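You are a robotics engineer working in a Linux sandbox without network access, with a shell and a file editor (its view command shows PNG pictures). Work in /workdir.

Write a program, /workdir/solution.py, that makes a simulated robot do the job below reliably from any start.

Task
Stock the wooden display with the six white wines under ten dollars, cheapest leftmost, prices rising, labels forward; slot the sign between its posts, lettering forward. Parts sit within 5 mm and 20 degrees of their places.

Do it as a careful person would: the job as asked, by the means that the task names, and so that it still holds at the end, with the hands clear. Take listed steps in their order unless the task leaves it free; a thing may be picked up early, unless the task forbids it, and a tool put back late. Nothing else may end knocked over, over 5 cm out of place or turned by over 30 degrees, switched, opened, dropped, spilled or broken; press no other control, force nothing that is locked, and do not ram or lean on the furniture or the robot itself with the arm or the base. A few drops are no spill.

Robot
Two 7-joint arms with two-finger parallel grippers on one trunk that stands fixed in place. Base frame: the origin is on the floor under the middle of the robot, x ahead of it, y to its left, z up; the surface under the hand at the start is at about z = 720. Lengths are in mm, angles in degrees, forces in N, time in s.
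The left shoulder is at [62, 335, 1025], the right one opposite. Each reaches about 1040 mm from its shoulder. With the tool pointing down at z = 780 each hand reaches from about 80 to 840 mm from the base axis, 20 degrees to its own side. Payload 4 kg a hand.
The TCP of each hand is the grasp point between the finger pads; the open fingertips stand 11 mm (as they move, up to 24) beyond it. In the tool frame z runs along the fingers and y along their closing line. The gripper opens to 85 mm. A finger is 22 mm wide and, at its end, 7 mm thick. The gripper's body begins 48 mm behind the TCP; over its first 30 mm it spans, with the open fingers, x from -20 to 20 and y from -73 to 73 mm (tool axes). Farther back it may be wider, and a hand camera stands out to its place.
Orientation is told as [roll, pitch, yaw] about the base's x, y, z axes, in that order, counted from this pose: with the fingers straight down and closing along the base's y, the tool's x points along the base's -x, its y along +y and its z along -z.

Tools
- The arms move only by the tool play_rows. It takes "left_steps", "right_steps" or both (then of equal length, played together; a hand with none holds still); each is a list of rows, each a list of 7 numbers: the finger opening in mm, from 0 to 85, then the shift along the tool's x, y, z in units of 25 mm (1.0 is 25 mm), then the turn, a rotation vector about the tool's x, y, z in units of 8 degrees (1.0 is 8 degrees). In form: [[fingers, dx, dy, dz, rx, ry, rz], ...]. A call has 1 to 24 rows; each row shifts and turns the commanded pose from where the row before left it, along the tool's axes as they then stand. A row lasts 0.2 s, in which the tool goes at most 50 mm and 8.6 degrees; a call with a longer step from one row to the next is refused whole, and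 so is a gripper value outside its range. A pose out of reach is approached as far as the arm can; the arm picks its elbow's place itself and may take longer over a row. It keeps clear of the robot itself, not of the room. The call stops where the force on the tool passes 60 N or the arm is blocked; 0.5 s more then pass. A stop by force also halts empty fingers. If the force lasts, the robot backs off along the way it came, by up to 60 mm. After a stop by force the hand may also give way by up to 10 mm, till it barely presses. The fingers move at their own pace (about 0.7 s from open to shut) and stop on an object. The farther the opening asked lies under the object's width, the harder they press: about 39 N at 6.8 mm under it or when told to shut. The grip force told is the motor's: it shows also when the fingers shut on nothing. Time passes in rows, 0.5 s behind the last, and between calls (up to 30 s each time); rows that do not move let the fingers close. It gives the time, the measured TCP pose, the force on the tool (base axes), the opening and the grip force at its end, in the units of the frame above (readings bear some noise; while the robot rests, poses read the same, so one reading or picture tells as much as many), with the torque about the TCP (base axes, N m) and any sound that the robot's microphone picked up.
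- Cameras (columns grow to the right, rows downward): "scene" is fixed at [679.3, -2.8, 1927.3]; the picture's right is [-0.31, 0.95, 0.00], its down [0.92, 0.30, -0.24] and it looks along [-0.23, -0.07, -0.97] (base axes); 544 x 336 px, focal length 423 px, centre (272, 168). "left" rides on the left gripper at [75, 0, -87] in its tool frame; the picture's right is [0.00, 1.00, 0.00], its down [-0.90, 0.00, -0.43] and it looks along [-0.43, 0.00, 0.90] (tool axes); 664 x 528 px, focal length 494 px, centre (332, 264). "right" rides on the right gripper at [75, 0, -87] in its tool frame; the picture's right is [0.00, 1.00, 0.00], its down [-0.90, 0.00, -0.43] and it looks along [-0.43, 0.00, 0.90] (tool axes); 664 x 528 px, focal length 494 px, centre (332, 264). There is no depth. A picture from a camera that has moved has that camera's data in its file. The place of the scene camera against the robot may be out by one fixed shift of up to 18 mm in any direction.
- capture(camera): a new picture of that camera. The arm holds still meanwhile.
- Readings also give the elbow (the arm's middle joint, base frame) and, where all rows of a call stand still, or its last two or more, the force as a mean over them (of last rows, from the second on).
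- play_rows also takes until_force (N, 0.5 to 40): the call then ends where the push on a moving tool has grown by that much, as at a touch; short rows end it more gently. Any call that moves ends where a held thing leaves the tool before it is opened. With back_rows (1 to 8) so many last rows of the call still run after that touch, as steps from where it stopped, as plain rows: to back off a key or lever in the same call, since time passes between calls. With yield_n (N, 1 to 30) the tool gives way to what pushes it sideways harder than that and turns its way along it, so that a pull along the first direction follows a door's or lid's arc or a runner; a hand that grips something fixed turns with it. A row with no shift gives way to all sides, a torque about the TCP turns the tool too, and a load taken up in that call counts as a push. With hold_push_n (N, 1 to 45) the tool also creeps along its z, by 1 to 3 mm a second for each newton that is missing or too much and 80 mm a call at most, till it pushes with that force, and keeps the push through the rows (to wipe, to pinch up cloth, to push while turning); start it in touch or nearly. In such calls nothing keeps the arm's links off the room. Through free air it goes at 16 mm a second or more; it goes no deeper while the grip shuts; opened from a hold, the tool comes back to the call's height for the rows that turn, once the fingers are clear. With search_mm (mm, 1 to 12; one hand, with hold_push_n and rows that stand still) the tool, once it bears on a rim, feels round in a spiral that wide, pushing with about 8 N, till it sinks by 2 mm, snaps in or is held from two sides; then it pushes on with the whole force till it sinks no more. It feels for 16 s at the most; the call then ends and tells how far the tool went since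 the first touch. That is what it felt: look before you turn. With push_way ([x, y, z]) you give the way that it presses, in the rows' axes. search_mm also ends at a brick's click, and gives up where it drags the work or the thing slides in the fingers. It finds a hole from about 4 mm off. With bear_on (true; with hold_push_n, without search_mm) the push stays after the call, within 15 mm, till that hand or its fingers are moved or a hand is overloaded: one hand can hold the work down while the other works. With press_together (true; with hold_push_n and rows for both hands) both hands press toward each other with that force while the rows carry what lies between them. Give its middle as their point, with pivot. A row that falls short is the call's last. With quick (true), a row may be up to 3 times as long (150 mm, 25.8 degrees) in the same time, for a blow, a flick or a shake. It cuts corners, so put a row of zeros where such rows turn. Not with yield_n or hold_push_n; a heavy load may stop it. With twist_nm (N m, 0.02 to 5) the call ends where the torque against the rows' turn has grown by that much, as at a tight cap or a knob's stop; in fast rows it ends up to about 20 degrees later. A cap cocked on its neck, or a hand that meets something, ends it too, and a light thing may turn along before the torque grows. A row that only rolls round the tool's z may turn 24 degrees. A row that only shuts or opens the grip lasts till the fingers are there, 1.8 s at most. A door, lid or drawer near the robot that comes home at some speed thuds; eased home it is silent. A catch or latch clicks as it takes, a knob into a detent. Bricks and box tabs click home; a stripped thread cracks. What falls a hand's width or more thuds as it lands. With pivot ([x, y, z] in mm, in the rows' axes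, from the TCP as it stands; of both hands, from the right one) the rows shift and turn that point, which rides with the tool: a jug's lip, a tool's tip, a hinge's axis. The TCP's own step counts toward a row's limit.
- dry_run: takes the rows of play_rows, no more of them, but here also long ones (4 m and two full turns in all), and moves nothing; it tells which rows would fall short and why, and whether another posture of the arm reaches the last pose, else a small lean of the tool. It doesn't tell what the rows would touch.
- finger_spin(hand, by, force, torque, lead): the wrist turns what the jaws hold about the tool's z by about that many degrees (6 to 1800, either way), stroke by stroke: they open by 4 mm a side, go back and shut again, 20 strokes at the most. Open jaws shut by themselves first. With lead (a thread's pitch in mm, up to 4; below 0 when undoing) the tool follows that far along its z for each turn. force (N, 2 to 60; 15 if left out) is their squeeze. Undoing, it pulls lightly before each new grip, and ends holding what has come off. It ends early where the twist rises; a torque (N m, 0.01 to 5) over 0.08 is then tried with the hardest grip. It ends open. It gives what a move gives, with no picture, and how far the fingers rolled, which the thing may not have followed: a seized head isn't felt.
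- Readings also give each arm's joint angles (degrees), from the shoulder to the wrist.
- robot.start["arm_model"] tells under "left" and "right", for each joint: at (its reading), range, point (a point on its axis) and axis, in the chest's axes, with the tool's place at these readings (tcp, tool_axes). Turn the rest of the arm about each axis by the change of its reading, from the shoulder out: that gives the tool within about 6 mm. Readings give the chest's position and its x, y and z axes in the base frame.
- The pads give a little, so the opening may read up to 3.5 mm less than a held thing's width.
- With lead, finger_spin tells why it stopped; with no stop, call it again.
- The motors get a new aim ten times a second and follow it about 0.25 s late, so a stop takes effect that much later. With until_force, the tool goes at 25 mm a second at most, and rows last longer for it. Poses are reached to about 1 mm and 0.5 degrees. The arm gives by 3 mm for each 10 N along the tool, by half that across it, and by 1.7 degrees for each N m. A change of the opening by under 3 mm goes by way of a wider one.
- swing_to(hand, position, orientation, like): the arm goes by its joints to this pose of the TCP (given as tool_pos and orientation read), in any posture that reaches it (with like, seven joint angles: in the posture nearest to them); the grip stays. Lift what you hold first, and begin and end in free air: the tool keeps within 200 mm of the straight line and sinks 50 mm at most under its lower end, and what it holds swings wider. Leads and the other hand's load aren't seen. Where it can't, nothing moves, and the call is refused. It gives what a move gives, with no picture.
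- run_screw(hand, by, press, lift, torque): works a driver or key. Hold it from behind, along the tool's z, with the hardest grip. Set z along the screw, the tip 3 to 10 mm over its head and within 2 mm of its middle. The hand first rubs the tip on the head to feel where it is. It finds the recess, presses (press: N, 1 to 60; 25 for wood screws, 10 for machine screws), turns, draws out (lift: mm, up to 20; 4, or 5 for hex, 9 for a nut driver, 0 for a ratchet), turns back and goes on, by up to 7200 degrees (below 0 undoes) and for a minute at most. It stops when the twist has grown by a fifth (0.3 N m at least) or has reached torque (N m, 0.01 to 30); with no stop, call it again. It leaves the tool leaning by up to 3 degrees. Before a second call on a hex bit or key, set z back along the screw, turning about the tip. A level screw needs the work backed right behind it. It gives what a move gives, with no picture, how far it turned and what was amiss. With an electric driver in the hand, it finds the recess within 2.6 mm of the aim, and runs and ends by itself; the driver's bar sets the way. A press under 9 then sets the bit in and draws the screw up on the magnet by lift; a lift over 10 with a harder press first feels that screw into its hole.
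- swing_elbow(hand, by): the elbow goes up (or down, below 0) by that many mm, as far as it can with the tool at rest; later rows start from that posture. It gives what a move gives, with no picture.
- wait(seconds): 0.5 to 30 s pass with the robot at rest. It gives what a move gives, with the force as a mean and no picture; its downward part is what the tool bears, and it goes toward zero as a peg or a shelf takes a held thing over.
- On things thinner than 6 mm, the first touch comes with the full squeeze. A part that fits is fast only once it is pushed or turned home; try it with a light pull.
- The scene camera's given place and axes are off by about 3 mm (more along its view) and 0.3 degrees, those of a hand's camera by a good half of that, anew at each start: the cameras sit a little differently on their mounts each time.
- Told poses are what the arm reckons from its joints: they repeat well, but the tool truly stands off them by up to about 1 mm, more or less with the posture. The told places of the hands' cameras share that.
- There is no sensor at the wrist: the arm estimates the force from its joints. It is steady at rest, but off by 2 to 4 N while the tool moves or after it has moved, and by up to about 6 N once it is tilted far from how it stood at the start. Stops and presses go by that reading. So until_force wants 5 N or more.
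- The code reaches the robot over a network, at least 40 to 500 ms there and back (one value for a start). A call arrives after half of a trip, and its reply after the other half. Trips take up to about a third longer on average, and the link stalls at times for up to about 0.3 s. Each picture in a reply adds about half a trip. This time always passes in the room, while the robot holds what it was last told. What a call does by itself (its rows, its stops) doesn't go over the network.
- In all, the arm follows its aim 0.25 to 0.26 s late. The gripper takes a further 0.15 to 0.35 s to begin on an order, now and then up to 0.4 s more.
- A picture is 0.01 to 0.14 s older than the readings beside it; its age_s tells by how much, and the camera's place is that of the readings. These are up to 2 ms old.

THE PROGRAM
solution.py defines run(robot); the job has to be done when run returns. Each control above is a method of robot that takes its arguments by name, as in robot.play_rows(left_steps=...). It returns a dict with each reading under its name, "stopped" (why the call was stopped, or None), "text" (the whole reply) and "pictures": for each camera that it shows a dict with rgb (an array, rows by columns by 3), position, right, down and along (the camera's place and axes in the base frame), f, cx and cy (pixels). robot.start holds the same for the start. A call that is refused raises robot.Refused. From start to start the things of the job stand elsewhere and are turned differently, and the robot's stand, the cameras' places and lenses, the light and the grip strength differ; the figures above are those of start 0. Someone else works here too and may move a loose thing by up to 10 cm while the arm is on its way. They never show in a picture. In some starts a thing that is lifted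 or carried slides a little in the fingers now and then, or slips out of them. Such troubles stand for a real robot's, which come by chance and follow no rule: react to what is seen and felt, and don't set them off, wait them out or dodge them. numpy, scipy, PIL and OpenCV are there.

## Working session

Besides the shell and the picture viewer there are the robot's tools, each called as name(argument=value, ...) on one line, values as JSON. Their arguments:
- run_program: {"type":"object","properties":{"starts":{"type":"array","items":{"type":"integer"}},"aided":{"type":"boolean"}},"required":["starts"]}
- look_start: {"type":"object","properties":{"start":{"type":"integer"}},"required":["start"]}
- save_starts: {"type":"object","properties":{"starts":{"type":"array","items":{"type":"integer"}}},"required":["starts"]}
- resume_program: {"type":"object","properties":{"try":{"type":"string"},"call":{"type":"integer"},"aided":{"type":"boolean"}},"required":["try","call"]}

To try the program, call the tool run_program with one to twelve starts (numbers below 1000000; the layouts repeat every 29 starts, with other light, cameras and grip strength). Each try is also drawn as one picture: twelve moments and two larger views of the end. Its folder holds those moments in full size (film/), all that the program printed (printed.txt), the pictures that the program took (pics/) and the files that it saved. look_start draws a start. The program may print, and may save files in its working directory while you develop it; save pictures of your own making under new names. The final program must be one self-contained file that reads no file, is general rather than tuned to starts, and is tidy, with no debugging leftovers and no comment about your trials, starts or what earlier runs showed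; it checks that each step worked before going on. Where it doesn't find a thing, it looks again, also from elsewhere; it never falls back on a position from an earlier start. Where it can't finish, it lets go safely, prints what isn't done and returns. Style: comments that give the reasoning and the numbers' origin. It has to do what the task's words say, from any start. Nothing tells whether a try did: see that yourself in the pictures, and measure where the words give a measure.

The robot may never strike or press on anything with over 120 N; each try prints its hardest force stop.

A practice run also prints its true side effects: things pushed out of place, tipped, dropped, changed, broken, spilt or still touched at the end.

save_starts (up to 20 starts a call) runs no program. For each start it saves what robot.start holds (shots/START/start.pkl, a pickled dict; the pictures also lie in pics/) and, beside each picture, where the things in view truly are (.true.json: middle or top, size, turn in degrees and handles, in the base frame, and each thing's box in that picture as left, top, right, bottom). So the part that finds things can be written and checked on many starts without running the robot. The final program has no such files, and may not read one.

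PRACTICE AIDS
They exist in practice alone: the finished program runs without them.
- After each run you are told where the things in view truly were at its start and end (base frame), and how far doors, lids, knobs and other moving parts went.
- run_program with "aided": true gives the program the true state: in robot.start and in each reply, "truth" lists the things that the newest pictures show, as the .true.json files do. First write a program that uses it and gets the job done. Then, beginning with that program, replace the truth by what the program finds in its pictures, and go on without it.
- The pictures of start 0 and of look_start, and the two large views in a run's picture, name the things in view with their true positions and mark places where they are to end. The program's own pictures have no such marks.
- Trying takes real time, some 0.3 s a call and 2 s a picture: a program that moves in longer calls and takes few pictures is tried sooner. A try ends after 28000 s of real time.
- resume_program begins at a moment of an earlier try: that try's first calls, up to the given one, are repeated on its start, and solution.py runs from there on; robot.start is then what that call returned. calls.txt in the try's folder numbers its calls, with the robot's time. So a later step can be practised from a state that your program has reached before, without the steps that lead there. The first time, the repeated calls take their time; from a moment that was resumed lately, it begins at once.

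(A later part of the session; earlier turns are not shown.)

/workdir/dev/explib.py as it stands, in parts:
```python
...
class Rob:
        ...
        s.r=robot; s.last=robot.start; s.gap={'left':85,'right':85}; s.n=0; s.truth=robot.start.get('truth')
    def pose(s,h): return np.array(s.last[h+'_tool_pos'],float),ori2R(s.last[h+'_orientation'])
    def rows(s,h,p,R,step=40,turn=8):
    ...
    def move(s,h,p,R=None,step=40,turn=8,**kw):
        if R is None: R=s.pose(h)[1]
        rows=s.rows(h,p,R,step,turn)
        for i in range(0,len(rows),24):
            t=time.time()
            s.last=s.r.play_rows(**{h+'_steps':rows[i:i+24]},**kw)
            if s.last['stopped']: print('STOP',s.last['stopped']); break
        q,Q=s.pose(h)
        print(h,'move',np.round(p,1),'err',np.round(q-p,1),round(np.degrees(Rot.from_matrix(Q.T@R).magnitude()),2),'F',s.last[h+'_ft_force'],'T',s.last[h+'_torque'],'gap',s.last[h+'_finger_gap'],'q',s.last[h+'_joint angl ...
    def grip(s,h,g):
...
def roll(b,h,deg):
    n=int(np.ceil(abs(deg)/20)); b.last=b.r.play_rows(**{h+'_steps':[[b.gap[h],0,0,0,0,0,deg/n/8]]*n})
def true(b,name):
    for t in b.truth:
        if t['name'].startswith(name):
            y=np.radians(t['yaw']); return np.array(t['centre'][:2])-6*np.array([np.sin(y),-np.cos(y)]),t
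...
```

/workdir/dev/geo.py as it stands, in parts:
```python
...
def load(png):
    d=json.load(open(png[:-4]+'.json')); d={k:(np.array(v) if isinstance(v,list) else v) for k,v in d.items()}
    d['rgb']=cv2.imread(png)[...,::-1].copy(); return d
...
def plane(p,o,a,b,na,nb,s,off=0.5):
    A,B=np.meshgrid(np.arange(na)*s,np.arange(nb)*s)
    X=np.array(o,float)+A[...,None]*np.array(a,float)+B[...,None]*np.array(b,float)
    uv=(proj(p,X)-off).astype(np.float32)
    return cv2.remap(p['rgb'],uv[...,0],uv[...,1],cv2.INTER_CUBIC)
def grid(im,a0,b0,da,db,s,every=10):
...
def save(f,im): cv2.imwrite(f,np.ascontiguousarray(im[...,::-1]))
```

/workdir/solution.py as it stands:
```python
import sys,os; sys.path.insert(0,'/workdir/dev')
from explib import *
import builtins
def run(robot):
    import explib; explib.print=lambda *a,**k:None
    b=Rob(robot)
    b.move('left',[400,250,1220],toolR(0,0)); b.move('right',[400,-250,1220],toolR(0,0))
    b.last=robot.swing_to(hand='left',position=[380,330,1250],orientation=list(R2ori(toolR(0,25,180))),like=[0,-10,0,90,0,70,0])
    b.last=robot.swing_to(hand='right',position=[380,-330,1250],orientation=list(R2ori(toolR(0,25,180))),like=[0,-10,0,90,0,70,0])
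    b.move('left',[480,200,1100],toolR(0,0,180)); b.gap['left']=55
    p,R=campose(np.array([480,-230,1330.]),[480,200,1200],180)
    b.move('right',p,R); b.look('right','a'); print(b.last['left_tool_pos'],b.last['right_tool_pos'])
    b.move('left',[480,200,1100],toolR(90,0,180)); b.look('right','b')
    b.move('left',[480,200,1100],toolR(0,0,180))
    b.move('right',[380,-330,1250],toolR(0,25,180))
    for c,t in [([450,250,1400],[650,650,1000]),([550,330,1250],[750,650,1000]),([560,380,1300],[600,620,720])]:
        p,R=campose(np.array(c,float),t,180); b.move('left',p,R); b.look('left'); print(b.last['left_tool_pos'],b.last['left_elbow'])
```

```bash
cd /workdir; cat > tmp/t.py <<'EOF'
import sys; sys.path.insert(0,'dev')
from geo import *
f=sorted(glob.glob('runs/007_start0/pics/*.png'))[3:]
P=[load(x) for x in f]
a=[grid(plane(p,[480-150,200,1100+380],[1,0,0],[0,0,-1],429,600,.7),-150,380,1,-1,.7,25) for p in P[:2]]
b=[cv2.copyMakeBorder(cv2.resize(p['rgb'],None,fx=.5,fy=.5),0,36,0,0,0) for p in P[2:4]]
save('tmp/a.png',np.hstack(a+[np.vstack(b)]))
# wall: photometric match of the rail between the two views
from scipy.ndimage import gaussian_filter
for y in range(620,740,8):
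    A=[plane(p,[600,y,1300],[1,0,0],[0,0,-1],60,250,2).astype(float).mean(2) for p in P[2:4]]
    m=(A[0]>0)&(A[1]>0); g=[np.gradient(gaussian_filter(x,1),axis=0) for x in A]; m=cv2.erode(m.astype(np.uint8),np.ones((9,9)))>0
    print(y,round(np.corrcoef(g[0][m],g[1][m])[0,1],2),end='; ')
EOF
python3 tmp/t.py
```

```text
620 0.27; 628 0.4; 636 0.48; 644 0.51; 652 0.46; 660 0.34; 668 0.22; 676 0.13; 684 0.08; 692 0.05; 700 0.03; 708 -0.0; 716 -0.03; 724 -0.04; 732 -0.03; 
```

View /workdir/tmp/a.png

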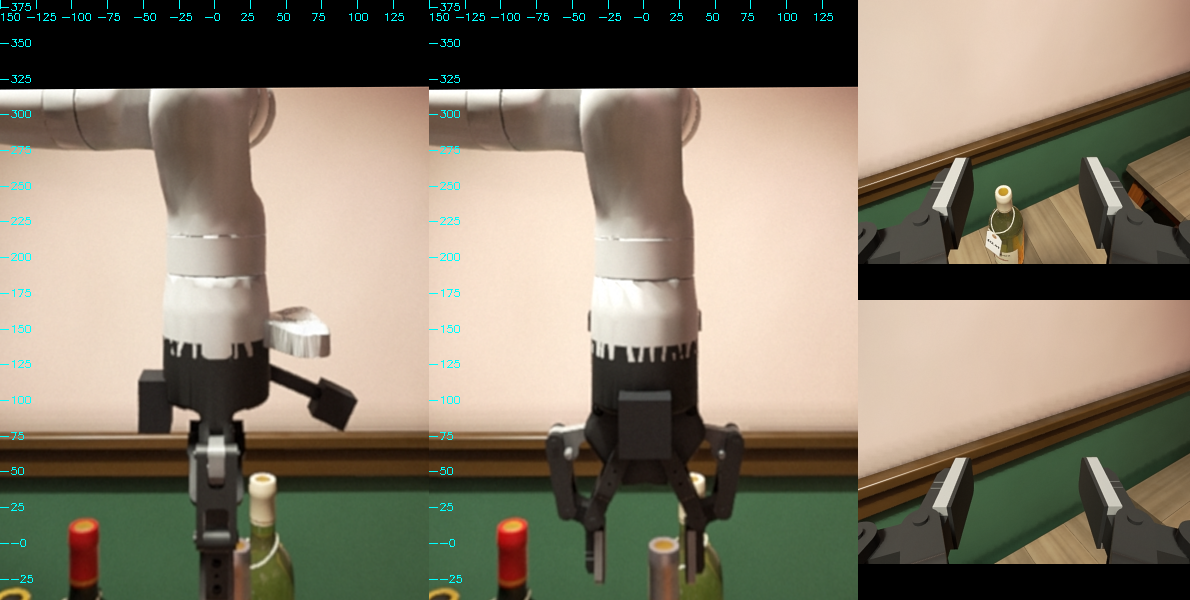

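```bash
mkdir -p /workdir/src; cd /workdir; cat > src/10_model.py <<'EOF'
import itertools
from dataclasses import dataclass, field

import cv2
import numpy as np
from scipy import ndimage, optimize, sparse
from scipy.sparse.csgraph import dijkstra
from scipy.spatial import Delaunay
from scipy.spatial.transform import Rotation

# ---------------------------------------------------------------------------------------------
# The things of the job. Sizes (mm) are measured on the things themselves; places never are.
# ---------------------------------------------------------------------------------------------

TABLE_Z = 720.0
BOTTLE_HEIGHT, BODY_RADIUS, SHOULDER_HEIGHT = 296.0, 37.5, 215.0
TAG_REACH = 53.0                        # the tag's lower corners, from the bottle's axis
POCKET_COUNT, POCKET_PITCH, POCKET_RADIUS = 6, 90.0, 40.0
RIM_Z, POCKET_FLOOR_Z = 760.0, 738.0
DISPLAY_BOX = (-60.0, 100.0, 288.0)     # front, back and half length, from the pockets' middle
POST_BACK, POST_SIDE, POST_TOP_Z, SLOT_FLOOR_Z = 78.0, 171.0, 1100.0, 1043.0
WALL_SIDE = 612.0                       # the table ends at a wall, this far left of the display
SIGN_LENGTH, SIGN_HEIGHT, SIGN_THICKNESS, SIGN_STAND_Z = 340.0, 95.0, 6.0, 726.0

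UP = np.array([0.0, 0.0, 1.0])
SIDES = ("left", "right")


class Trouble(Exception):
    """A step could not be done; the message says which."""


def norm(vectors):
    return np.linalg.norm(vectors, axis=-1)


def unit(vectors):
    return vectors / np.maximum(norm(vectors), 1e-9)[..., None]


def wrap(degrees):
    return (degrees + 180.0) % 360.0 - 180.0


def level(degrees):
    """Horizontal unit vector(s) with that bearing."""
    angle = np.radians(degrees)
    return np.stack([np.cos(angle), np.sin(angle), np.zeros_like(angle)], -1)


def bearing(vectors):
    return np.degrees(np.arctan2(vectors[..., 1], vectors[..., 0]))


@dataclass(eq=False)
class Bottle:
    foot: np.ndarray                    # middle of its underside
    facing: float = None                # bearing of its label, and of the tag that hangs over it
    white: bool = None
    price: int = None                   # cents
    sights: list = field(default_factory=list)      # (picture, foot) since it was last moved

    @property
    def top(self):
        return self.foot + BOTTLE_HEIGHT * UP

    @property
    def in_pocket(self):
        return self.foot[2] == POCKET_FLOOR_Z

    def __str__(self):
        price = "" if self.price is None else " for $%.2f" % (self.price / 100)
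        return "the bottle%s at (%.0f, %.0f)" % (price, *self.foot[:2])


@dataclass
class Frame:
    """Place of the display or the sign: the first axis runs to its back, the second to its left."""
    origin: np.ndarray
    yaw: float

    def at(self, back, left, height=0.0):
        back, left, height = (np.asarray(a, float)[..., None] for a in (back, left, height))
        return self.origin + back * level(self.yaw) + left * level(self.yaw + 90) + height * UP

    def local(self, points):
        offsets = points - self.origin
        return offsets @ level(self.yaw), offsets @ level(self.yaw + 90)


def pocket_left(index):
    """How far left of the display's middle a pocket lies; 0 is the leftmost, seen from the front."""
    return ((POCKET_COUNT - 1) / 2 - index) * POCKET_PITCH


# ---------------------------------------------------------------------------------------------
# Arm and hand. A pose is (x, y, z, heading, tilt, bank): the fingers lean from straight down
# toward the heading by the tilt, with the camera on their upper side, and the bank rolls all that
# about the heading. With no bank the fingers close along a level line, as an upright neck wants.
# ---------------------------------------------------------------------------------------------

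UPPER_ARM, FOREARM, HAND = 420.8, 314.3, 309.5      # link lengths, from the robot's arm model
CAMERA_IN_TOOL = np.array([75.0, 0.0, -87.0])
CAMERA_SQUINT = 25.6                    # degrees between the camera's view and the fingers
FINGERS_DOWN = np.diag([-1.0, 1.0, -1.0])           # tool axes at the orientation [0, 0, 0]
OPEN, NECK_OPENING, NECK_WIDTH = 85.0, 62.0, 30.0   # 62 leaves 16 mm on each side of a neck


def make_pose(position, heading, tilt, bank=0.0):
    position = np.asarray(position, float)
    return np.stack(np.broadcast_arrays(*np.moveaxis(position, -1, 0), heading, tilt, bank), -1)


def tool_axes(poses):
    """The tool's x, y and z as the columns of a matrix, for each pose."""
    tilt, bank = np.radians(poses[..., 4:5]), np.radians(poses[..., 5:6])
    ahead, left = level(poses[..., 3]), level(poses[..., 3] + 90)
    up = UP * np.cos(bank) - left * np.sin(bank)
    x = ahead * np.cos(tilt) + up * np.sin(tilt)
    z = ahead * np.sin(tilt) - up * np.cos(tilt)
    return np.stack([x, np.cross(z, x), z], -1)


def pose_from_axes(position, axes):
    closing = axes[:, 1]
    ahead = level(bearing(closing) + 90)
    up = np.cross(closing, ahead)
    tilt = np.degrees(np.arctan2(axes[:, 2] @ ahead, -axes[:, 2] @ up))
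    return make_pose(position, bearing(ahead), tilt, -np.degrees(np.arcsin(closing[2])))


def shifted(poses, by):
    return poses + np.concatenate([by, np.zeros_like(by)], -1)


def backed_off(poses, distance):
    return shifted(poses, -distance * tool_axes(poses)[..., 2])


def camera_pose(eye, heading, slant):
    """Pose with the camera at eye, looking toward the heading, slant degrees off straight down."""
    pose = make_pose(eye, heading, slant + CAMERA_SQUINT)
    return shifted(pose, -tool_axes(pose) @ CAMERA_IN_TOOL)


def densify(waypoints, step, turn):
    """Poses along the waypoints, at most step mm and turn degrees apart, with both ends."""
    waypoints = np.asarray(waypoints, float)
    moves = np.diff(waypoints, axis=0)
    lengths = np.maximum(norm(moves[:, :3]) / step, norm(moves[:, 3:]) / turn)
    along = np.concatenate([[0.0], np.cumsum(lengths + 1e-6)])
    wanted = np.linspace(0.0, along[-1], int(np.ceil(along[-1])) + 1)
    return np.stack([np.interp(wanted, along, column) for column in waypoints.T], -1)


def turn_between(start, end, axis):
    return np.degrees(np.arctan2(np.sum(np.cross(start, end) * axis, -1), np.sum(start * end, -1)))


def posture(shoulder, poses):
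    """Elbow, wrist and ease of the arm with its elbow up, which is the posture that it keeps.

    The ease is the room, in degrees, to the nearest limit. The limits lie 4 to 15 degrees inside
    the joints' ranges, and keep off the straight arm, the straight wrist and the spot over the
    shoulder, where joints would have to spin.
    """
    axes = tool_axes(poses)
    wrist = poses[..., :3] - HAND * axes[..., 2]
    span = wrist - shoulder
    distance, outward = norm(span), norm(span[..., :2])
    cosine = (UPPER_ARM ** 2 + distance ** 2 - FOREARM ** 2) / (2 * UPPER_ARM * distance)
    rise = (np.arctan2(span[..., 2], outward) + np.arccos(np.clip(cosine, -1, 1)))[..., None]
    upper = level(bearing(span)) * np.cos(rise) + UP * np.sin(rise)
    elbow = shoulder + UPPER_ARM * upper
    fore = unit(wrist - elbow)
    hinge = unit(np.cross(fore, axes[..., 2]))
    elbow_bend = np.degrees(np.arccos(np.clip(np.sum(upper * fore, -1), -1, 1)))
    wrist_bend = turn_between(fore, axes[..., 2], hinge)
    forearm_roll = turn_between(level(bearing(span) + 90), hinge, fore)
    hand_roll = turn_between(hinge, -axes[..., 1], axes[..., 2])
    ease = np.min([elbow_bend - 14, 138 - elbow_bend, wrist_bend - 10, 113 - wrist_bend,
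                   125 - abs(forearm_roll), 160 - abs(hand_roll), 100 - abs(bearing(span)),
                   (outward - 110) / 3], 0)
    return elbow, wrist, ease


def hand_balls(opening):
    """Balls (x, y, z, radius in the tool frame) that cover fingers, body, camera and wrist."""
    half = opening / 2
    pairs = [(0, half + 5, 14, 13), (0, half + 8, -6, 14), (0, half + 18, -28, 18),
             (0, 36 + half / 2, -48, 19), (0, 36 + half / 2, -70, 19), (0, 16, -68, 22),
             (58, 24, -146, 24)]
    middle = [(0, 0, -115, 42), (0, 0, -160, 44), (0, 0, -205, 44), (0, 0, -255, 50),
              (0, 0, -HAND, 56), (81, 0, -97, 24), (-42, 0, -89, 19), (-42, 0, -110, 19)]
    return np.array(pairs + [(x, -y, z, r) for x, y, z, r in pairs] + middle, float)


def arm_balls(shoulder, poses, opening):
    """Centres (pose, ball, 3) and radii of the balls that cover hand and forearm; and the ease."""
    elbow, wrist, ease = posture(shoulder, poses)
    balls = hand_balls(opening)
    hand = poses[..., None, :3] + balls[:, :3] @ np.swapaxes(tool_axes(poses), -1, -2)
    shares = np.array([0.25, 0.5, 0.75, 1.0])[:, None]
    fore = wrist[..., None, :] + shares * (elbow - wrist)[..., None, :]
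    return np.concatenate([hand, fore], -2), np.r_[balls[:, 3], 50, 50, 55, 70], ease


def tag_middles(feet, facing):
    """The two halves of a tag, seen from above: 44 mm out from the axis, 11 mm to each side."""
    return np.stack([feet + 44 * level(facing) + side * level(facing + 90) for side in (-11, 11)], -2)


class Obstacles:
    """What hand and load must miss: upright cylinders (x, y, radius, top), the wall, balls."""

    def __init__(self, cylinders, wall, balls=None):
        self.cylinders = np.reshape(cylinders, (-1, 4))
        self.wall, self.balls = wall, balls

    def room(self, centres, radii):
        """The least clearance of each set of balls."""
        x, y, radius, top = self.cylinders.T
        aside = np.hypot(centres[..., 0:1] - x, centres[..., 1:2] - y) - radius
        above = centres[..., 2:3] - top
        gap = np.where(above > 0, np.hypot(np.maximum(aside, 0), above), aside)
        gap = np.minimum(gap.min(-1, initial=1e3), self.wall - centres[..., 1])
        gap = np.minimum(gap, centres[..., 2] - TABLE_Z)
        if self.balls is not None:
            apart = norm(centres[..., None, :] - self.balls[0]) - self.balls[1]
            gap = np.minimum(gap, apart.min(-1))
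        return (gap - radii).min(-1)

    def room_beside(self, points, radius):
        """Clearance, seen from above, of discs at these points from all that is taller."""
        x, y, own_radius, top = self.cylinders.T
        aside = np.hypot(points[..., 0:1] - x, points[..., 1:2] - y) - own_radius
        aside = np.where(top + 10 > points[..., 2:3], aside, 1e3)
        return np.minimum(aside.min(-1, initial=1e3), self.wall - points[..., 1]) - radius


class World:
    """What is known of the table."""

    def __init__(self):
        self.bottles, self.display, self.sign = [], None, None
        self.table = None               # hull of the places where things were seen to stand

    def pocket(self, index):
        return self.display.at(0, pocket_left(index), POCKET_FLOOR_Z)

    def off_display(self, points):
        """Distance from the display's outline, seen from above; 0 over it."""
        back, left = self.display.local(points)
        front_edge, back_edge, half = DISPLAY_BOX
        return np.hypot(back - np.clip(back, front_edge, back_edge), np.maximum(abs(left) - half, 0))

    def note_table(self):
        """The table is convex, so it lies under the hull of all that stands on it."""
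        front_edge, back_edge, half = DISPLAY_BOX
        corners = self.display.at([front_edge, back_edge] * 2, [half, half, -half, -half])
        self.table = Delaunay(np.array([b.foot for b in self.bottles] + list(corners))[:, :2])

    def obstacles(self, without=None, balls=None):
        cylinders = []
        for bottle in self.bottles:
            if bottle is without:
                continue
            x, y, z = bottle.foot
            body = TAG_REACH if bottle.facing is None else BODY_RADIUS
            cylinders += [(x, y, body, z + SHOULDER_HEIGHT), (x, y, 17, z + BOTTLE_HEIGHT)]
            if bottle.facing is not None:
                cylinders += [(*half[:2], 11, z + SHOULDER_HEIGHT)
                              for half in tag_middles(bottle.foot, bottle.facing)]
        if self.sign is not None and self.sign is not without:
            top = self.sign.origin[2] + SIGN_HEIGHT
            ends = SIGN_LENGTH / 2 - 5
            cylinders += [(*p[:2], 9, top) for p in self.sign.at(0, np.linspace(-ends, ends, 16))]
        if self.display is None:
            return Obstacles(cylinders, np.inf, balls)
        cylinders += [(*p[:2], 18, POST_TOP_Z)
                      for p in self.display.at(POST_BACK, [POST_SIDE, -POST_SIDE])]
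        return Obstacles(cylinders, self.display.origin[1] + WALL_SIDE, balls)

EOF
cat > src/20_arm.py <<'EOF'

# ---------------------------------------------------------------------------------------------
# Moving an arm
# ---------------------------------------------------------------------------------------------

ROWS_PER_CALL = 24
FREE_PACE, CARRY_PACE, FINE_PACE = (45.0, 8.0), (20.0, 6.0), (5.0, 1.5)     # mm, degrees a row
TOUCH = 7.0                             # N; the force reading wanders by up to 4 N in motion
ELBOW_UP = [0, -10, 0, 90, 0, 70, 0]    # joint angles with all four roll joints mid-range


class Arm:
    """One arm: keeps the commanded pose, turns poses into rows and finds free ways."""

    def __init__(self, robot, side, world):
        self.robot, self.side, self.world = robot, side, world
        self.outward = 1 if side == "left" else -1
        self.shoulder = (np.array(robot.start["chest position"])
                         + robot.start["arm_model"][side]["point"][1])
        self.other = None
        self.opening = OPEN
        self.reply = robot.start
        self.aim = self.measured()

    def reading(self, name):
        return np.array(self.reply["%s_%s" % (self.side, name)], float)

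    def measured(self):
        turn = Rotation.from_euler("xyz", self.reading("orientation"), degrees=True)
        return pose_from_axes(self.reading("tool_pos"), turn.as_matrix() @ FINGERS_DOWN)

    def home(self):
        """Well over the bottles and posts, clear of the wall and of the other arm's work."""
        middle = 0.0 if self.world.display is None else self.world.display.origin[1]
        return make_pose([370.0, 0.8 * middle + self.outward * 400.0, 1270.0], 0.0, 25.0)

    def obstacles(self, without=None, other_at=None):
        """All that stands in this arm's way, with 25 mm more around the other arm."""
        other_at = self.other.aim if other_at is None else other_at
        centres, radii, _ = arm_balls(self.other.shoulder, other_at, OPEN)
        return self.world.obstacles(without, (centres, radii + 25))

    def margins(self, poses, obstacles, opening):
        """Clearance (mm) and ease (degrees) at each pose."""
        centres, radii, ease = arm_balls(self.shoulder, poses, opening)
        room = np.full(ease.shape, -1.0)
        room[ease > -3] = obstacles.room(centres[ease > -3], radii)
        return room, ease

    def rows(self, poses):
        axes = tool_axes(poses)
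        shifts = np.einsum("nij,ni->nj", axes[:-1], np.diff(poses[:, :3], axis=0)) / 25
        turns = Rotation.from_matrix(np.swapaxes(axes[:-1], 1, 2) @ axes[1:]).as_rotvec(degrees=True)
        return np.column_stack([np.full(len(shifts), self.opening), shifts, turns / 8]).tolist()

    def follow(self, waypoints, pace, **options):
        """Goes along the waypoints. Returns why it stopped early, or None."""
        waypoints = np.array(waypoints, float)
        waypoints[:, 3] += self.aim[3] + wrap(waypoints[0, 3] - self.aim[3]) - waypoints[0, 3]
        poses = densify(np.vstack([self.aim, waypoints]), *pace)
        for first in range(0, len(poses) - 1, ROWS_PER_CALL):
            part = poses[first:first + ROWS_PER_CALL + 1]
            self.reply = self.robot.play_rows(**{self.side + "_steps": self.rows(part)}, **options)
            stopped = self.reply["stopped"]
            if not stopped and norm(self.measured()[:3] - part[-1, :3]) > 8:
                stopped = "the hand fell short of its aim"
            self.aim = self.measured() if stopped else part[-1]
            if stopped:
                return stopped
        return None

    def must_follow(self, waypoints, pace):
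        stopped = self.follow(waypoints, pace)
        if stopped:
            raise Trouble("the %s arm was stopped: %s" % (self.side, stopped))

    def set_fingers(self, opening):
        self.opening = opening
        still = [[opening, 0, 0, 0, 0, 0, 0]] * 2
        self.reply = self.robot.play_rows(**{self.side + "_steps": still})

    def swing_home(self):
        """From high up, by the joints, into the posture that posture() describes."""
        pose = self.home()
        orientation = Rotation.from_matrix(tool_axes(pose) @ FINGERS_DOWN).as_euler("xyz", True)
        self.reply = self.robot.swing_to(hand=self.side, position=pose[:3].tolist(),
                                         orientation=orientation.tolist(), like=ELBOW_UP)
        self.aim = self.measured()

    def way_to(self, goal, opening):
        """Waypoints to the goal, or None: straight, else by one or two points in the air."""
        obstacles = self.obstacles()
        ends = np.array([self.aim, goal])
        end_room, end_ease = self.margins(ends, obstacles, opening)

        def is_free(way):
            poses = densify([self.aim] + way, 12.0, 4.0)
            room, ease = self.margins(poses, obstacles, opening)
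            # Near an end the hand may be as close to things as it is there; farther on, 25 mm off.
            from_ends = norm(poses[:, None, :3] - ends[:, :3])
            needed = np.minimum((np.maximum(end_room, -5) - 3 + 0.1 * from_ends).min(1), 25)
            return (room >= needed).all() and (ease >= min(end_ease.min(), 0) - 1).all()

        ways, chance = [], np.random.default_rng(0)
        for turn in (wrap(goal[3] - self.aim[3]) + np.array([0, 360, -360])):
            if abs(turn) > 330:
                continue
            end = np.r_[goal[:3], self.aim[3] + turn, goal[4:]]
            ways.append([end])
            for count in range(150):
                rise = [0, 0, chance.uniform(0, 200), 0, 0, 0]
                scatter = np.array([1, 1, 0.5, 0.3, 0.2, 0]) * count * chance.normal(size=(2, 6))
                ways.append([self.aim + rise + scatter[0] / 2, end + rise + scatter[1] / 2, end])
                ways.append([(self.aim + end) / 2 + rise + scatter[0], end])
        ways.sort(key=lambda way: norm(np.diff([self.aim] + way, axis=0) * [1, 1, 1, 3, 3, 3]).sum())
        return next((way for way in ways if is_free(way)), None)

    def go(self, goal, opening=OPEN):
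        """Takes the empty hand to the goal. False if no free way is found."""
        way = self.way_to(goal, max(opening, self.opening))
        if way is None:
            return False
        self.opening = opening
        self.must_follow([self.aim] + way, FREE_PACE)
        return True

    def park(self):
        if norm(self.aim[:3] - self.home()[:3]) < 5:
            return
        if not self.go(self.home(), self.opening):
            raise Trouble("the %s arm finds no free way back" % self.side)
        # The arm picks its elbow's place itself and may have let it drift; posture() needs it up.
        if norm(self.reading("elbow") - posture(self.shoulder, self.aim)[0]) > 40:
            self.swing_home()

EOF
cat > src/30_plan.py <<'EOF'

# ---------------------------------------------------------------------------------------------
# Planning a bottle's move
# ---------------------------------------------------------------------------------------------

GRIP_HEIGHT = BOTTLE_HEIGHT - 33.0      # the pads lie just under the lip, the palm 15 mm over it
APPROACH = 75.0                         # along the fingers; their tips then clear the cap by 18 mm
GRIP_TILTS = (0.0, 15.0, 30.0, 42.0)    # steeper, the hand's body would come down among the caps
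HEADINGS = np.arange(-180.0, 180.0, 5.0)
CARRY_Z = RIM_Z + 12.0                  # a carried foot just clears the display
LEAST_ROOM = 5.0


@dataclass
class Move:
    """One grip of a bottle: the tool's poses from lifting it to holding it over its goal."""
    arm: Arm
    grip: np.ndarray
    carry: np.ndarray
    goal: np.ndarray
    facing: float
    cost: float


class FloorMap:
    """Cheapest ways for a bottle that is carried low, among the other things, from one place."""

    CELL = 7.5                          # divides the pockets' pitch: a lane's middle is on the grid

    def __init__(self, world, obstacles, start):
        self.display, self.start = world.display, start
        self.backs, self.lefts = self.CELL * np.arange(-46, 48), self.CELL * np.arange(-84, 85)
        self.points = self.display.at(self.backs[:, None], self.lefts[None, :], CARRY_Z)
        room = obstacles.room_beside(self.points, BODY_RADIUS)
        # Narrow places cost more, which centres the way in them. Over the display a bottle that
        # slipped would land on an edge, so that costs more too.
        toll = 1 + (25 / np.maximum(room, 1)) ** 2 + 1.5 * (world.off_display(self.points) < 35)
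        toll[room < 2] = np.inf
        toll[self.cell(start)] = min(toll[self.cell(start)], 1e3)
        index = np.arange(toll.size).reshape(toll.shape)
        links = []
        for step in ((0, 1), (1, 0), (1, 1), (1, -1), (1, 2), (2, 1), (1, -2), (2, -1)):
            here, there = index[2:-2, 2:-2].ravel(), np.roll(index, step, (0, 1))[2:-2, 2:-2].ravel()
            price = (toll.flat[here] + toll.flat[there]) / 2 * self.CELL * np.hypot(*step)
            links.append(np.array([price, here, there])[:, np.isfinite(price)])
        price, here, there = np.hstack(links)
        graph = sparse.csr_matrix((price, (here.astype(int), there.astype(int))), (toll.size,) * 2)
        costs, self.before = dijkstra(graph, False, index[self.cell(start)], True)
        self.costs, self.index = costs.reshape(toll.shape), index

    def cell(self, point):
        back, left = self.display.local(point)
        return np.argmin(abs(self.backs - back)), np.argmin(abs(self.lefts - left))

    def cost(self, point):
        return self.costs[self.cell(point)]

    def way(self, goal):
        """Feet about 7 mm apart from the start to the goal, with the corners rounded."""
        cells = [self.index[self.cell(goal)]]
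        while self.before[cells[-1]] >= 0:
            cells.append(self.before[cells[-1]])
        feet = np.vstack([self.start, self.points.reshape(-1, 3)[cells[-2:0:-1]], goal])
        feet[:, 2] = CARRY_Z
        feet = densify(make_pose(feet, 0, 0), 7.0, 1.0)[:, :3]
        for _ in range(6):
            feet[1:-1] = (feet[:-2] + feet[1:-1] + feet[2:]) / 3
        return feet


class Mover:
    """Plans moves of one bottle among the others as they now stand."""

    def __init__(self, world, arms, bottle):
        self.world, self.arms, self.bottle = world, arms, bottle
        self.things = world.obstacles(without=bottle)
        self.obstacles = {arm: arm.obstacles(bottle, arm.other.home()) for arm in arms}
        self.maps, self.ratings = {}, {}

    def floor_map(self, foot):
        if tuple(foot) not in self.maps:
            self.maps[tuple(foot)] = FloorMap(self.world, self.things, foot)
        return self.maps[tuple(foot)]

    @staticmethod
    def penalty(room, ease):
        """Infinite where it can't be done; nothing from 25 mm of room and 12 degrees of ease on."""
        penalty = 12 * np.maximum(25 - room, 0) + 8 * np.maximum(12 - ease, 0)
        return np.where((room >= LEAST_ROOM) & (ease >= 0), penalty, np.inf)

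    def rating(self, arm, foot, tilt):
        """For each heading, the penalty of coming to, gripping and lifting a bottle at that foot."""
        key = (arm, tuple(foot), tilt)
        if key not in self.ratings:
            grips = make_pose(foot + GRIP_HEIGHT * UP, HEADINGS, tilt)
            poses = np.array([grips, backed_off(grips, APPROACH / 2), backed_off(grips, APPROACH),
                              shifted(grips, (CARRY_Z - foot[2]) * UP)])
            room, ease = arm.margins(poses, self.obstacles[arm], NECK_OPENING)
            self.ratings[key] = self.penalty(room.min(0), ease.min(0))
        return self.ratings[key]

    def grips(self, start, goal, turn):
        """(penalty, arm, tilt, heading) of the grips that work at both ends, the best first."""
        found = []
        for arm, tilt in itertools.product(self.arms, GRIP_TILTS):
            both = self.rating(arm, start, tilt) + np.roll(self.rating(arm, goal, tilt), -round(turn / 5))
            both = both + 0.3 * (abs(HEADINGS) + abs(wrap(HEADINGS + turn)))
            found += [(both[k], arm, tilt, HEADINGS[k])
                      for k in np.argsort(both)[:10:2] if np.isfinite(both[k])]
        return sorted(found, key=lambda grip: grip[0])

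    def plan(self, start, facing, goal, new_facing):
        """The best Move that does it in one grip, or None."""
        least_turn = wrap(new_facing - facing)
        grips = self.grips(start, goal, least_turn)
        if not grips or not np.isfinite(self.floor_map(start).cost(goal)):
            return None
        feet = self.floor_map(start).way(goal)
        roomiest = np.argmax(np.minimum(self.things.room_beside(feet, BODY_RADIUS), 60))
        along = np.linspace(0, 1, len(feet))
        # The turn is made all along, in one part of the way, or on the spot where there is room.
        spans = [(0, 1), (0, 0.6), (0.15, 0.75), (0.5, 1), (along[roomiest], along[roomiest] + 1e-4),
                 (0, 1e-4), (1 - 1e-4, 1)]
        best = None
        for grip_penalty, arm, tilt, heading in grips[:16]:
            if best is not None and grip_penalty >= best.cost:
                break
            turns = [least_turn] + [least_turn - 360 * np.sign(least_turn)] * int(abs(least_turn) > 90)
            for turn, (begin, end) in itertools.product(turns, spans):
                knots = np.union1d(along, np.clip([begin, end], 0, 1))
                way = np.stack([np.interp(knots, along, column) for column in feet.T], -1)
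                headings = heading + turn * np.interp(knots, [begin, end], [0, 1])
                carry = densify(make_pose(way + GRIP_HEIGHT * UP, headings, tilt), 10.0, 5.0)
                if posture(arm.shoulder, carry)[2].min() < 0:
                    continue
                room, ease = arm.margins(carry, self.obstacles[arm], NECK_WIDTH)
                tags = tag_middles(carry[:, :3] - GRIP_HEIGHT * UP, facing + carry[:, 3] - heading)
                tag_room = self.things.room_beside(tags + 125 * UP, 11).min()
                cost = grip_penalty + self.penalty(min(room.min(), tag_room), ease.min()) + 0.2 * abs(turn)
                if np.isfinite(cost) and (best is None or cost < best.cost - 10):
                    grip = make_pose(start + GRIP_HEIGHT * UP, heading, tilt)
                    best = Move(arm, grip, carry, goal, wrap(new_facing), float(cost))
        if best is not None:
            best.cost += self.floor_map(start).cost(goal)
        return best

    def plan_from_here(self, goal, new_facing):
        return self.plan(self.bottle.foot, self.bottle.facing, goal, new_facing)

    def rest_spots(self):
        """Free places on the table where the bottle could be stood, with its own place first."""
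        spots = self.floor_map(self.bottle.foot).points[2::6, 2::6].reshape(-1, 3).copy()
        spots[:, 2] = TABLE_Z
        free = ((self.things.room_beside(spots, TAG_REACH) > 15)
                & (self.world.off_display(spots) > BODY_RADIUS + 18)
                & (self.world.table.find_simplex(spots[:, :2]) >= 0))
        return ([] if self.bottle.in_pocket else [self.bottle.foot]) + list(spots[free])

    def plan_by_rest_spot(self, goal, new_facing):
        """The first of two grips: to a spot and a turn from which one more grip does the rest."""
        here, there = self.floor_map(self.bottle.foot), self.floor_map(goal)
        spots = sorted(self.rest_spots(), key=lambda spot: here.cost(spot) + there.cost(spot))
        options = []
        for spot in spots[:40]:
            for facing in new_facing + np.arange(-180, 180, 30):
                first = self.grips(self.bottle.foot, spot, wrap(facing - self.bottle.facing))
                second = self.grips(spot, goal, wrap(new_facing - facing)) if first else []
                if second:
                    cost = first[0][0] + second[0][0] + here.cost(spot) + there.cost(spot)
                    options.append((cost, spot, facing))
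        for _, spot, facing in sorted(options, key=lambda option: option[0])[:40]:
            move = self.plan_from_here(spot, facing)
            if move is not None and self.plan(spot, facing, goal, new_facing) is not None:
                return move
        return None

EOF
cat > dev/simplan.py <<'EOF'
import sys,pickle,json,time,glob
src=''.join(open(f'/workdir/src/{n}').read() for n in ['10_model.py','20_arm.py','30_plan.py'])
exec(src)
ORDER=['pinot','riesl','cheni','chard','sauvi','viogn']
def truth_world(i):
    T={}
    for c in ['scene','left','right']:
        for t in json.load(open(f'/workdir/shots/{i}/pics/000_{c}.true.json'))['things']: T[t['name'][:5]]=t
    s=np.array(T['chalk']['centre'][:2])
    for n,(x,y,yaw) in {'merlo':(-26,378,-76),'musca':(-26,-248,-114),'gamay':(-25,-506,-130),'semil':(165,487,-60)}.items():
        T.setdefault(n,{'centre':[s[0]+x,s[1]+y,868],'yaw':yaw})
    w=World(); w.names={}
    for n,t in T.items():
        if n=='chalk': continue
        b=Bottle(np.array([*t['centre'][:2],720.])-6*level(t['yaw']-90.),wrap(t['yaw']-90.)); w.bottles.append(b); w.names[n]=b
    w.sign=Frame(np.array([*s,726.]),0.); w.display=Frame(np.array([s[0]+210,s[1],0.]),0.); w.note_table()
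    return w
class FR: pass
def mkarms(i,w):
    r=FR(); r.start=pickle.load(open(f'/workdir/shots/{i}/start.pkl','rb'))
    A=[Arm(r,s,w) for s in SIDES]; A[0].other,A[1].other=A[1],A[0]
    for a in A: a.aim=a.home()
    return A
if __name__=='__main__':
  for i in map(int,sys.argv[1:]):
    w=truth_world(i); A=mkarms(i,w); t0=time.time(); log=[]
    todo={w.names[n]:k for k,n in enumerate(ORDER)}
    for it in range(14):
        if not todo: break
        M={b:Mover(w,A,b) for b in todo}
        P=[(M[b].plan_from_here(w.pocket(k),180.),b) for b,k in todo.items()]
        P=[p for p in P if p[0]]
        if P: m,b=min(P,key=lambda p:p[0].cost-600*(w.display.local(p[1].foot)[0]>60)); k=todo.pop(b); tag='D'
        else:
            for b,k in todo.items():
                m=M[b].plan_by_rest_spot(w.pocket(k),180.)
                if m: break
            tag='S'
            if not m: log.append('FAIL'); break
        ok=m.arm.way_to(backed_off(m.grip,APPROACH),85) is not None
        log.append(f"{tag}{k}{m.arm.side[0]} t{m.grip[4]:.0f} {m.grip[3]:.0f}>{m.carry[-1,3]:.0f} c{m.cost:.0f}{'' if ok else ' NOWAY'}")
        b.foot=m.goal; b.facing=m.facing
    print(i,'%.0fs'%(time.time()-t0),' | '.join(log))
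EOF
python3 dev/simplan.py $(seq 0 19)
```

```text
0 12s D5r t0 40>-96 c438 | D4l t30 -140>-26 c742 | D0l t0 -45>12 c354 | D3l t15 100>-70 c858 | D2r t15 -25>56 c1151 | S1l t30 -65>69 c986 | D1l t15 -45>75 c686
1 14s D3l t15 20>-46 c382 | D5r t0 -10>-10 c602 | D0l t15 95>-78 c736 | D2r t30 -15>-26 c1133 | S1r t15 -60>37 c48 | D1r t15 -75>75 c1367 | S4l t0 60>-20 c413 | D4r t15 105>-75 c1026
2 10s D5r t30 0>-3 c307 | D1l t15 -35>76 c610 | D3l t15 -60>14 c661 | D0l t0 -25>113 c1017 | D2r t15 -150>63 c1232 | D4l t15 145>-85 c1416
3 8s D2r t15 0>-19 c771 | D4l t30 20>-74 c891 | D0l t0 -95>14 c382 | D5r t30 70>23 c510 | D3l t0 -35>-38 c595 | D1r t30 90>0 c1264
4 9s D5r t0 75>-15 c423 | D4r t15 130>-77 c736 | D3l t30 -65>-65 c1031 | D0l t0 -60>14 c712 | D2r t15 105>-40 c1114 | S1r t30 -30>21 c333 | D1r t15 -105>75 c1284
5 6s D3l t30 20>-82 c381 | D5r t0 65>-16 c462 | D0l t0 -90>15 c1072 | D2r t15 -100>101 c1148 | D1r t30 -55>105 c1757 | D4r t15 -20>122 c1580
6 11s D5r t30 -30>22 c359 | D1r t15 60>-26 c581 | D4l t30 -65>-16 c1121 | D3l t15 20>-58 c693 | D0l t15 90>-88 c846 | S2r t15 -20>26 c504 | D2r t15 -10>110 c630
7 11s D5r t15 -80>90 c502 | D4l t15 25>-76 c948 | D3l t15 100>-79 c497 | D0l t15 75>12 c879 | D2r t0 -60>71 c1033 | D1r t15 -170>74 c1382
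8 9s D0l t30 45>-2 c359 | D2r t15 80>-8 c974 | D5r t0 80>-96 c586 | D3l t0 -60>43 c679 | D4l t15 120>-74 c1065 | D1r t15 -140>80 c1432
9 11s D4l t15 40>16 c948 | D0l t0 5>-85 c358 | D5r t0 -5>-96 c726 | D2l t42 -85>59 c999 | D3l t0 -30>-38 c1402 | S1l t42 -85>-11 c432 | D1l t15 -45>75 c1234
10 9s D4l t30 -60>17 c907 | D2r t30 -60>73 c1094 | D3l t0 60>-80 c854 | D0l t30 80>-14 c760 | D1r t30 -100>103 c1548 | D5r t0 40>81 c584
11 10s D4l t30 55>-59 c989 | D0l t0 90>-78 c416 | D2r t30 0>4 c1031 | D3l t15 -95>57 c644 | D5r t0 -15>-93 c659 | D1r t30 -5>59 c1267
12 9s D2r t15 -55>110 c859 | D5r t0 60>-110 c424 | D1l t30 -40>-27 c698 | D3l t15 40>-54 c823 | D0l t0 15>97 c785 | D4l t30 -10>-59 c1337
13 13s D3l t15 0>15 c292 | D1r t42 50>66 c923 | D5r t0 0>-115 c381 | D0l t0 5>94 c670 | D2r t0 -30>58 c1145 | S4l t42 -95>1 c601 | D4r t15 15>-75 c1132
14 13s D5r t15 0>78 c768 | D3l t0 -120>30 c680 | D0l t0 0>-82 c804 | D2r t15 -80>58 c1045 | D1l t15 -60>76 c1290 | S4l t0 -45>-11 c936 | D4l t0 20>110 c1095
15 10s D3l t15 -120>1 c445 | D4l t42 25>13 c1184 | D0l t15 30>8 c845 | D5r t0 -30>84 c983 | D2r t15 -130>68 c1294 | D1r t15 -55>70 c1534
16 11s D4l t42 45>-75 c943 | D0l t0 -105>15 c357 | D2r t15 -25>100 c960 | D3l t15 0>-75 c546 | D1r t15 -35>77 c1092 | D5r t30 40>64 c529
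17 7s D1r t30 60>-22 c1044 | D3l t15 20>-96 c480 | D5r t0 65>-13 c560 | D0l t0 20>110 c764 | D2r t15 -5>71 c1114 | D4l t30 65>-106 c1809
18 9s D0l t0 20>9 c344 | D3l t0 0>0 c383 | D1r t30 60>44 c1058 | D5l t30 -30>0 c775 | D4l t15 10>-73 c911 | D2r t15 -35>57 c1057
19 7s D3l t15 -60>33 c359 | D1r t30 55>75 c969 | D5r t0 0>-16 c429 | D2r t30 65>54 c1203 | D4l t15 -5>-73 c1041 | D0l t0 -25>117 c738
```

```bash
cd /workdir; cat > dev/aided_job.py <<'EOF'

ORDER=['pinot','riesl','cheni','chard','sauvi','viogn']
def run(robot):
    w=World(); names={}; T={}
    A=[Arm(robot,s,w) for s in SIDES]; A[0].other,A[1].other=A[1],A[0]
    def axis(t): return np.array([*t['centre'][:2],0.])-6*level(t['yaw']-90.)
    def see(r,held=None):
        for t in r['truth']:
            n=t['name'][:5]; T[n]=t
            if n in names and names[n] is not held:
                b=names[n]; f=axis(t)+[0,0,738. if t['foot_top_z'][0]>730 else 720.]
                if norm(f-b.foot)>4 or abs(wrap(b.facing-t['yaw']+90))>4 or t['tilt']>1: print('!! CHANGED',n,b.foot.round(),round(b.facing),'->',f.round(),round(wrap(t['yaw']-90)),t['tilt'],t['foot_top_z'])
                if norm(f-b.foot)>1.5: b.foot=f
                b.facing=wrap(t['yaw']-90.)
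    see(robot.start)
    for a in A:
        a.follow([shifted(a.aim,(1230-a.aim[2])*UP)],FREE_PACE)
    s=np.array(T['chalk']['centre'][:2])
    w.sign=Frame(np.array([*s,726.]),0.); w.display=Frame(np.array([s[0]+210,s[1],0.]),0.)
    for a in A: a.swing_home()
    for c in ('scene','left','right'): see(robot.capture(camera=c))
    for n,(x,y,yaw) in {'merlo':(-26,378,-76),'musca':(-26,-248,-114),'gamay':(-25,-506,-130),'semil':(165,487,-60)}.items():
        T.setdefault(n,{'centre':[s[0]+x,s[1]+y,868],'yaw':yaw})
    for n,t in T.items():
        if n!='chalk': names[n]=Bottle(axis(t)+720*UP,wrap(t['yaw']-90.)); w.bottles.append(names[n])
    w.note_table()
    todo={names[n]:k for k,n in enumerate(ORDER)}
    for it in range(14):
        if not todo: break
        M={b:Mover(w,A,b) for b in todo}
        P=[(M[b].plan_from_here(w.pocket(k),180.),b) for b,k in todo.items()]
        P=[p for p in P if p[0]]
        if P: m,b=min(P,key=lambda p:p[0].cost-600*(w.display.local(p[1].foot)[0]>60))
        else:
            for b,k in todo.items():
                m=M[b].plan_by_rest_spot(w.pocket(k),180.)
                if m: break
        a=m.arm; n=ORDER[todo[b]]
        def rep(tag,look=True):
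            p=a.measured(); txt=''
            if look:
                see(robot.capture(camera=a.side),b); t=T[n]
                mid=p[:3]+tool_axes(p)@(foot+148*upt)
                txt=f"dev {(axis(t)+t['centre'][2]*UP-mid).round(1)} dyaw {wrap(t['yaw']-90-b.facing-p[3]+g[3]):.0f} tilt {t['tilt']} z {t['foot_top_z']}"
            el=norm(a.reading('elbow')-posture(a.shoulder,a.aim)[0])
            print('  ',tag,'t',a.reply['time_s'],'gap',a.reading('finger_gap'),'Fz',a.reading('ft_force')[2],f'el {el:.0f}',txt,(a.reply['stopped'] or '')[:200] if tag!='down' else '')
        print(n,a.side,m.grip.round(),'->',m.carry[-1].round())
        a.other.park()
        f0=b.foot
        if not a.go(backed_off(m.grip,APPROACH),NECK_OPENING): print('NOWAY'); a.park(); continue
        see(robot.capture(camera=a.side))
        if norm(b.foot-f0)>2: a.park(); see(robot.capture(camera='scene')); continue
        st=a.follow([m.grip],CARRY_PACE)
        a.set_fingers(0); g=a.measured(); foot=tool_axes(g).T@(b.foot-g[:3]); upt=tool_axes(g).T@UP
        rep('grip')
        if a.reading('finger_gap')>20:
            st=a.follow(m.carry[:1],(10,3)); rep('lift')
            if not st: st=a.follow(m.carry,CARRY_PACE); rep('carried')
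        if st or a.reading('finger_gap')<20:
            print('!! LOST',st); robot.wait(seconds=1); a.set_fingers(85); a.follow([backed_off(a.aim,APPROACH)],CARRY_PACE); a.park(); see(robot.capture(camera='scene'))
            if T[n]['tilt']>2: return
            continue
        top=a.aim.copy()
        for off in [(0,0)]+[tuple(4*level(60.*k)[:2]) for k in range(6)]:
            o=np.array([*off,0.]); a.follow([shifted(top,o-8*UP)],(10,3))
            a.follow([shifted(top,o+(m.goal[2]-CARRY_Z-12)*UP)],FINE_PACE,until_force=TOUCH)
            z=a.measured()[2]-GRIP_HEIGHT
            if z<m.goal[2]+8: break
            print('   rim',z.round(1)); a.follow([shifted(a.aim,5*UP)],FINE_PACE)
        rep('down')
        a.set_fingers(NECK_OPENING); a.follow([backed_off(a.aim,APPROACH)],CARRY_PACE)
        b.foot=m.goal; b.facing=m.facing; see(robot.capture(camera=a.side))
        if b.in_pocket: todo.pop(b)
    for a in A: a.park()
    print('left',len(todo))
EOF
cat src/10_model.py src/20_arm.py src/30_plan.py dev/aided_job.py > solution.py
```

```text
(no output)
```

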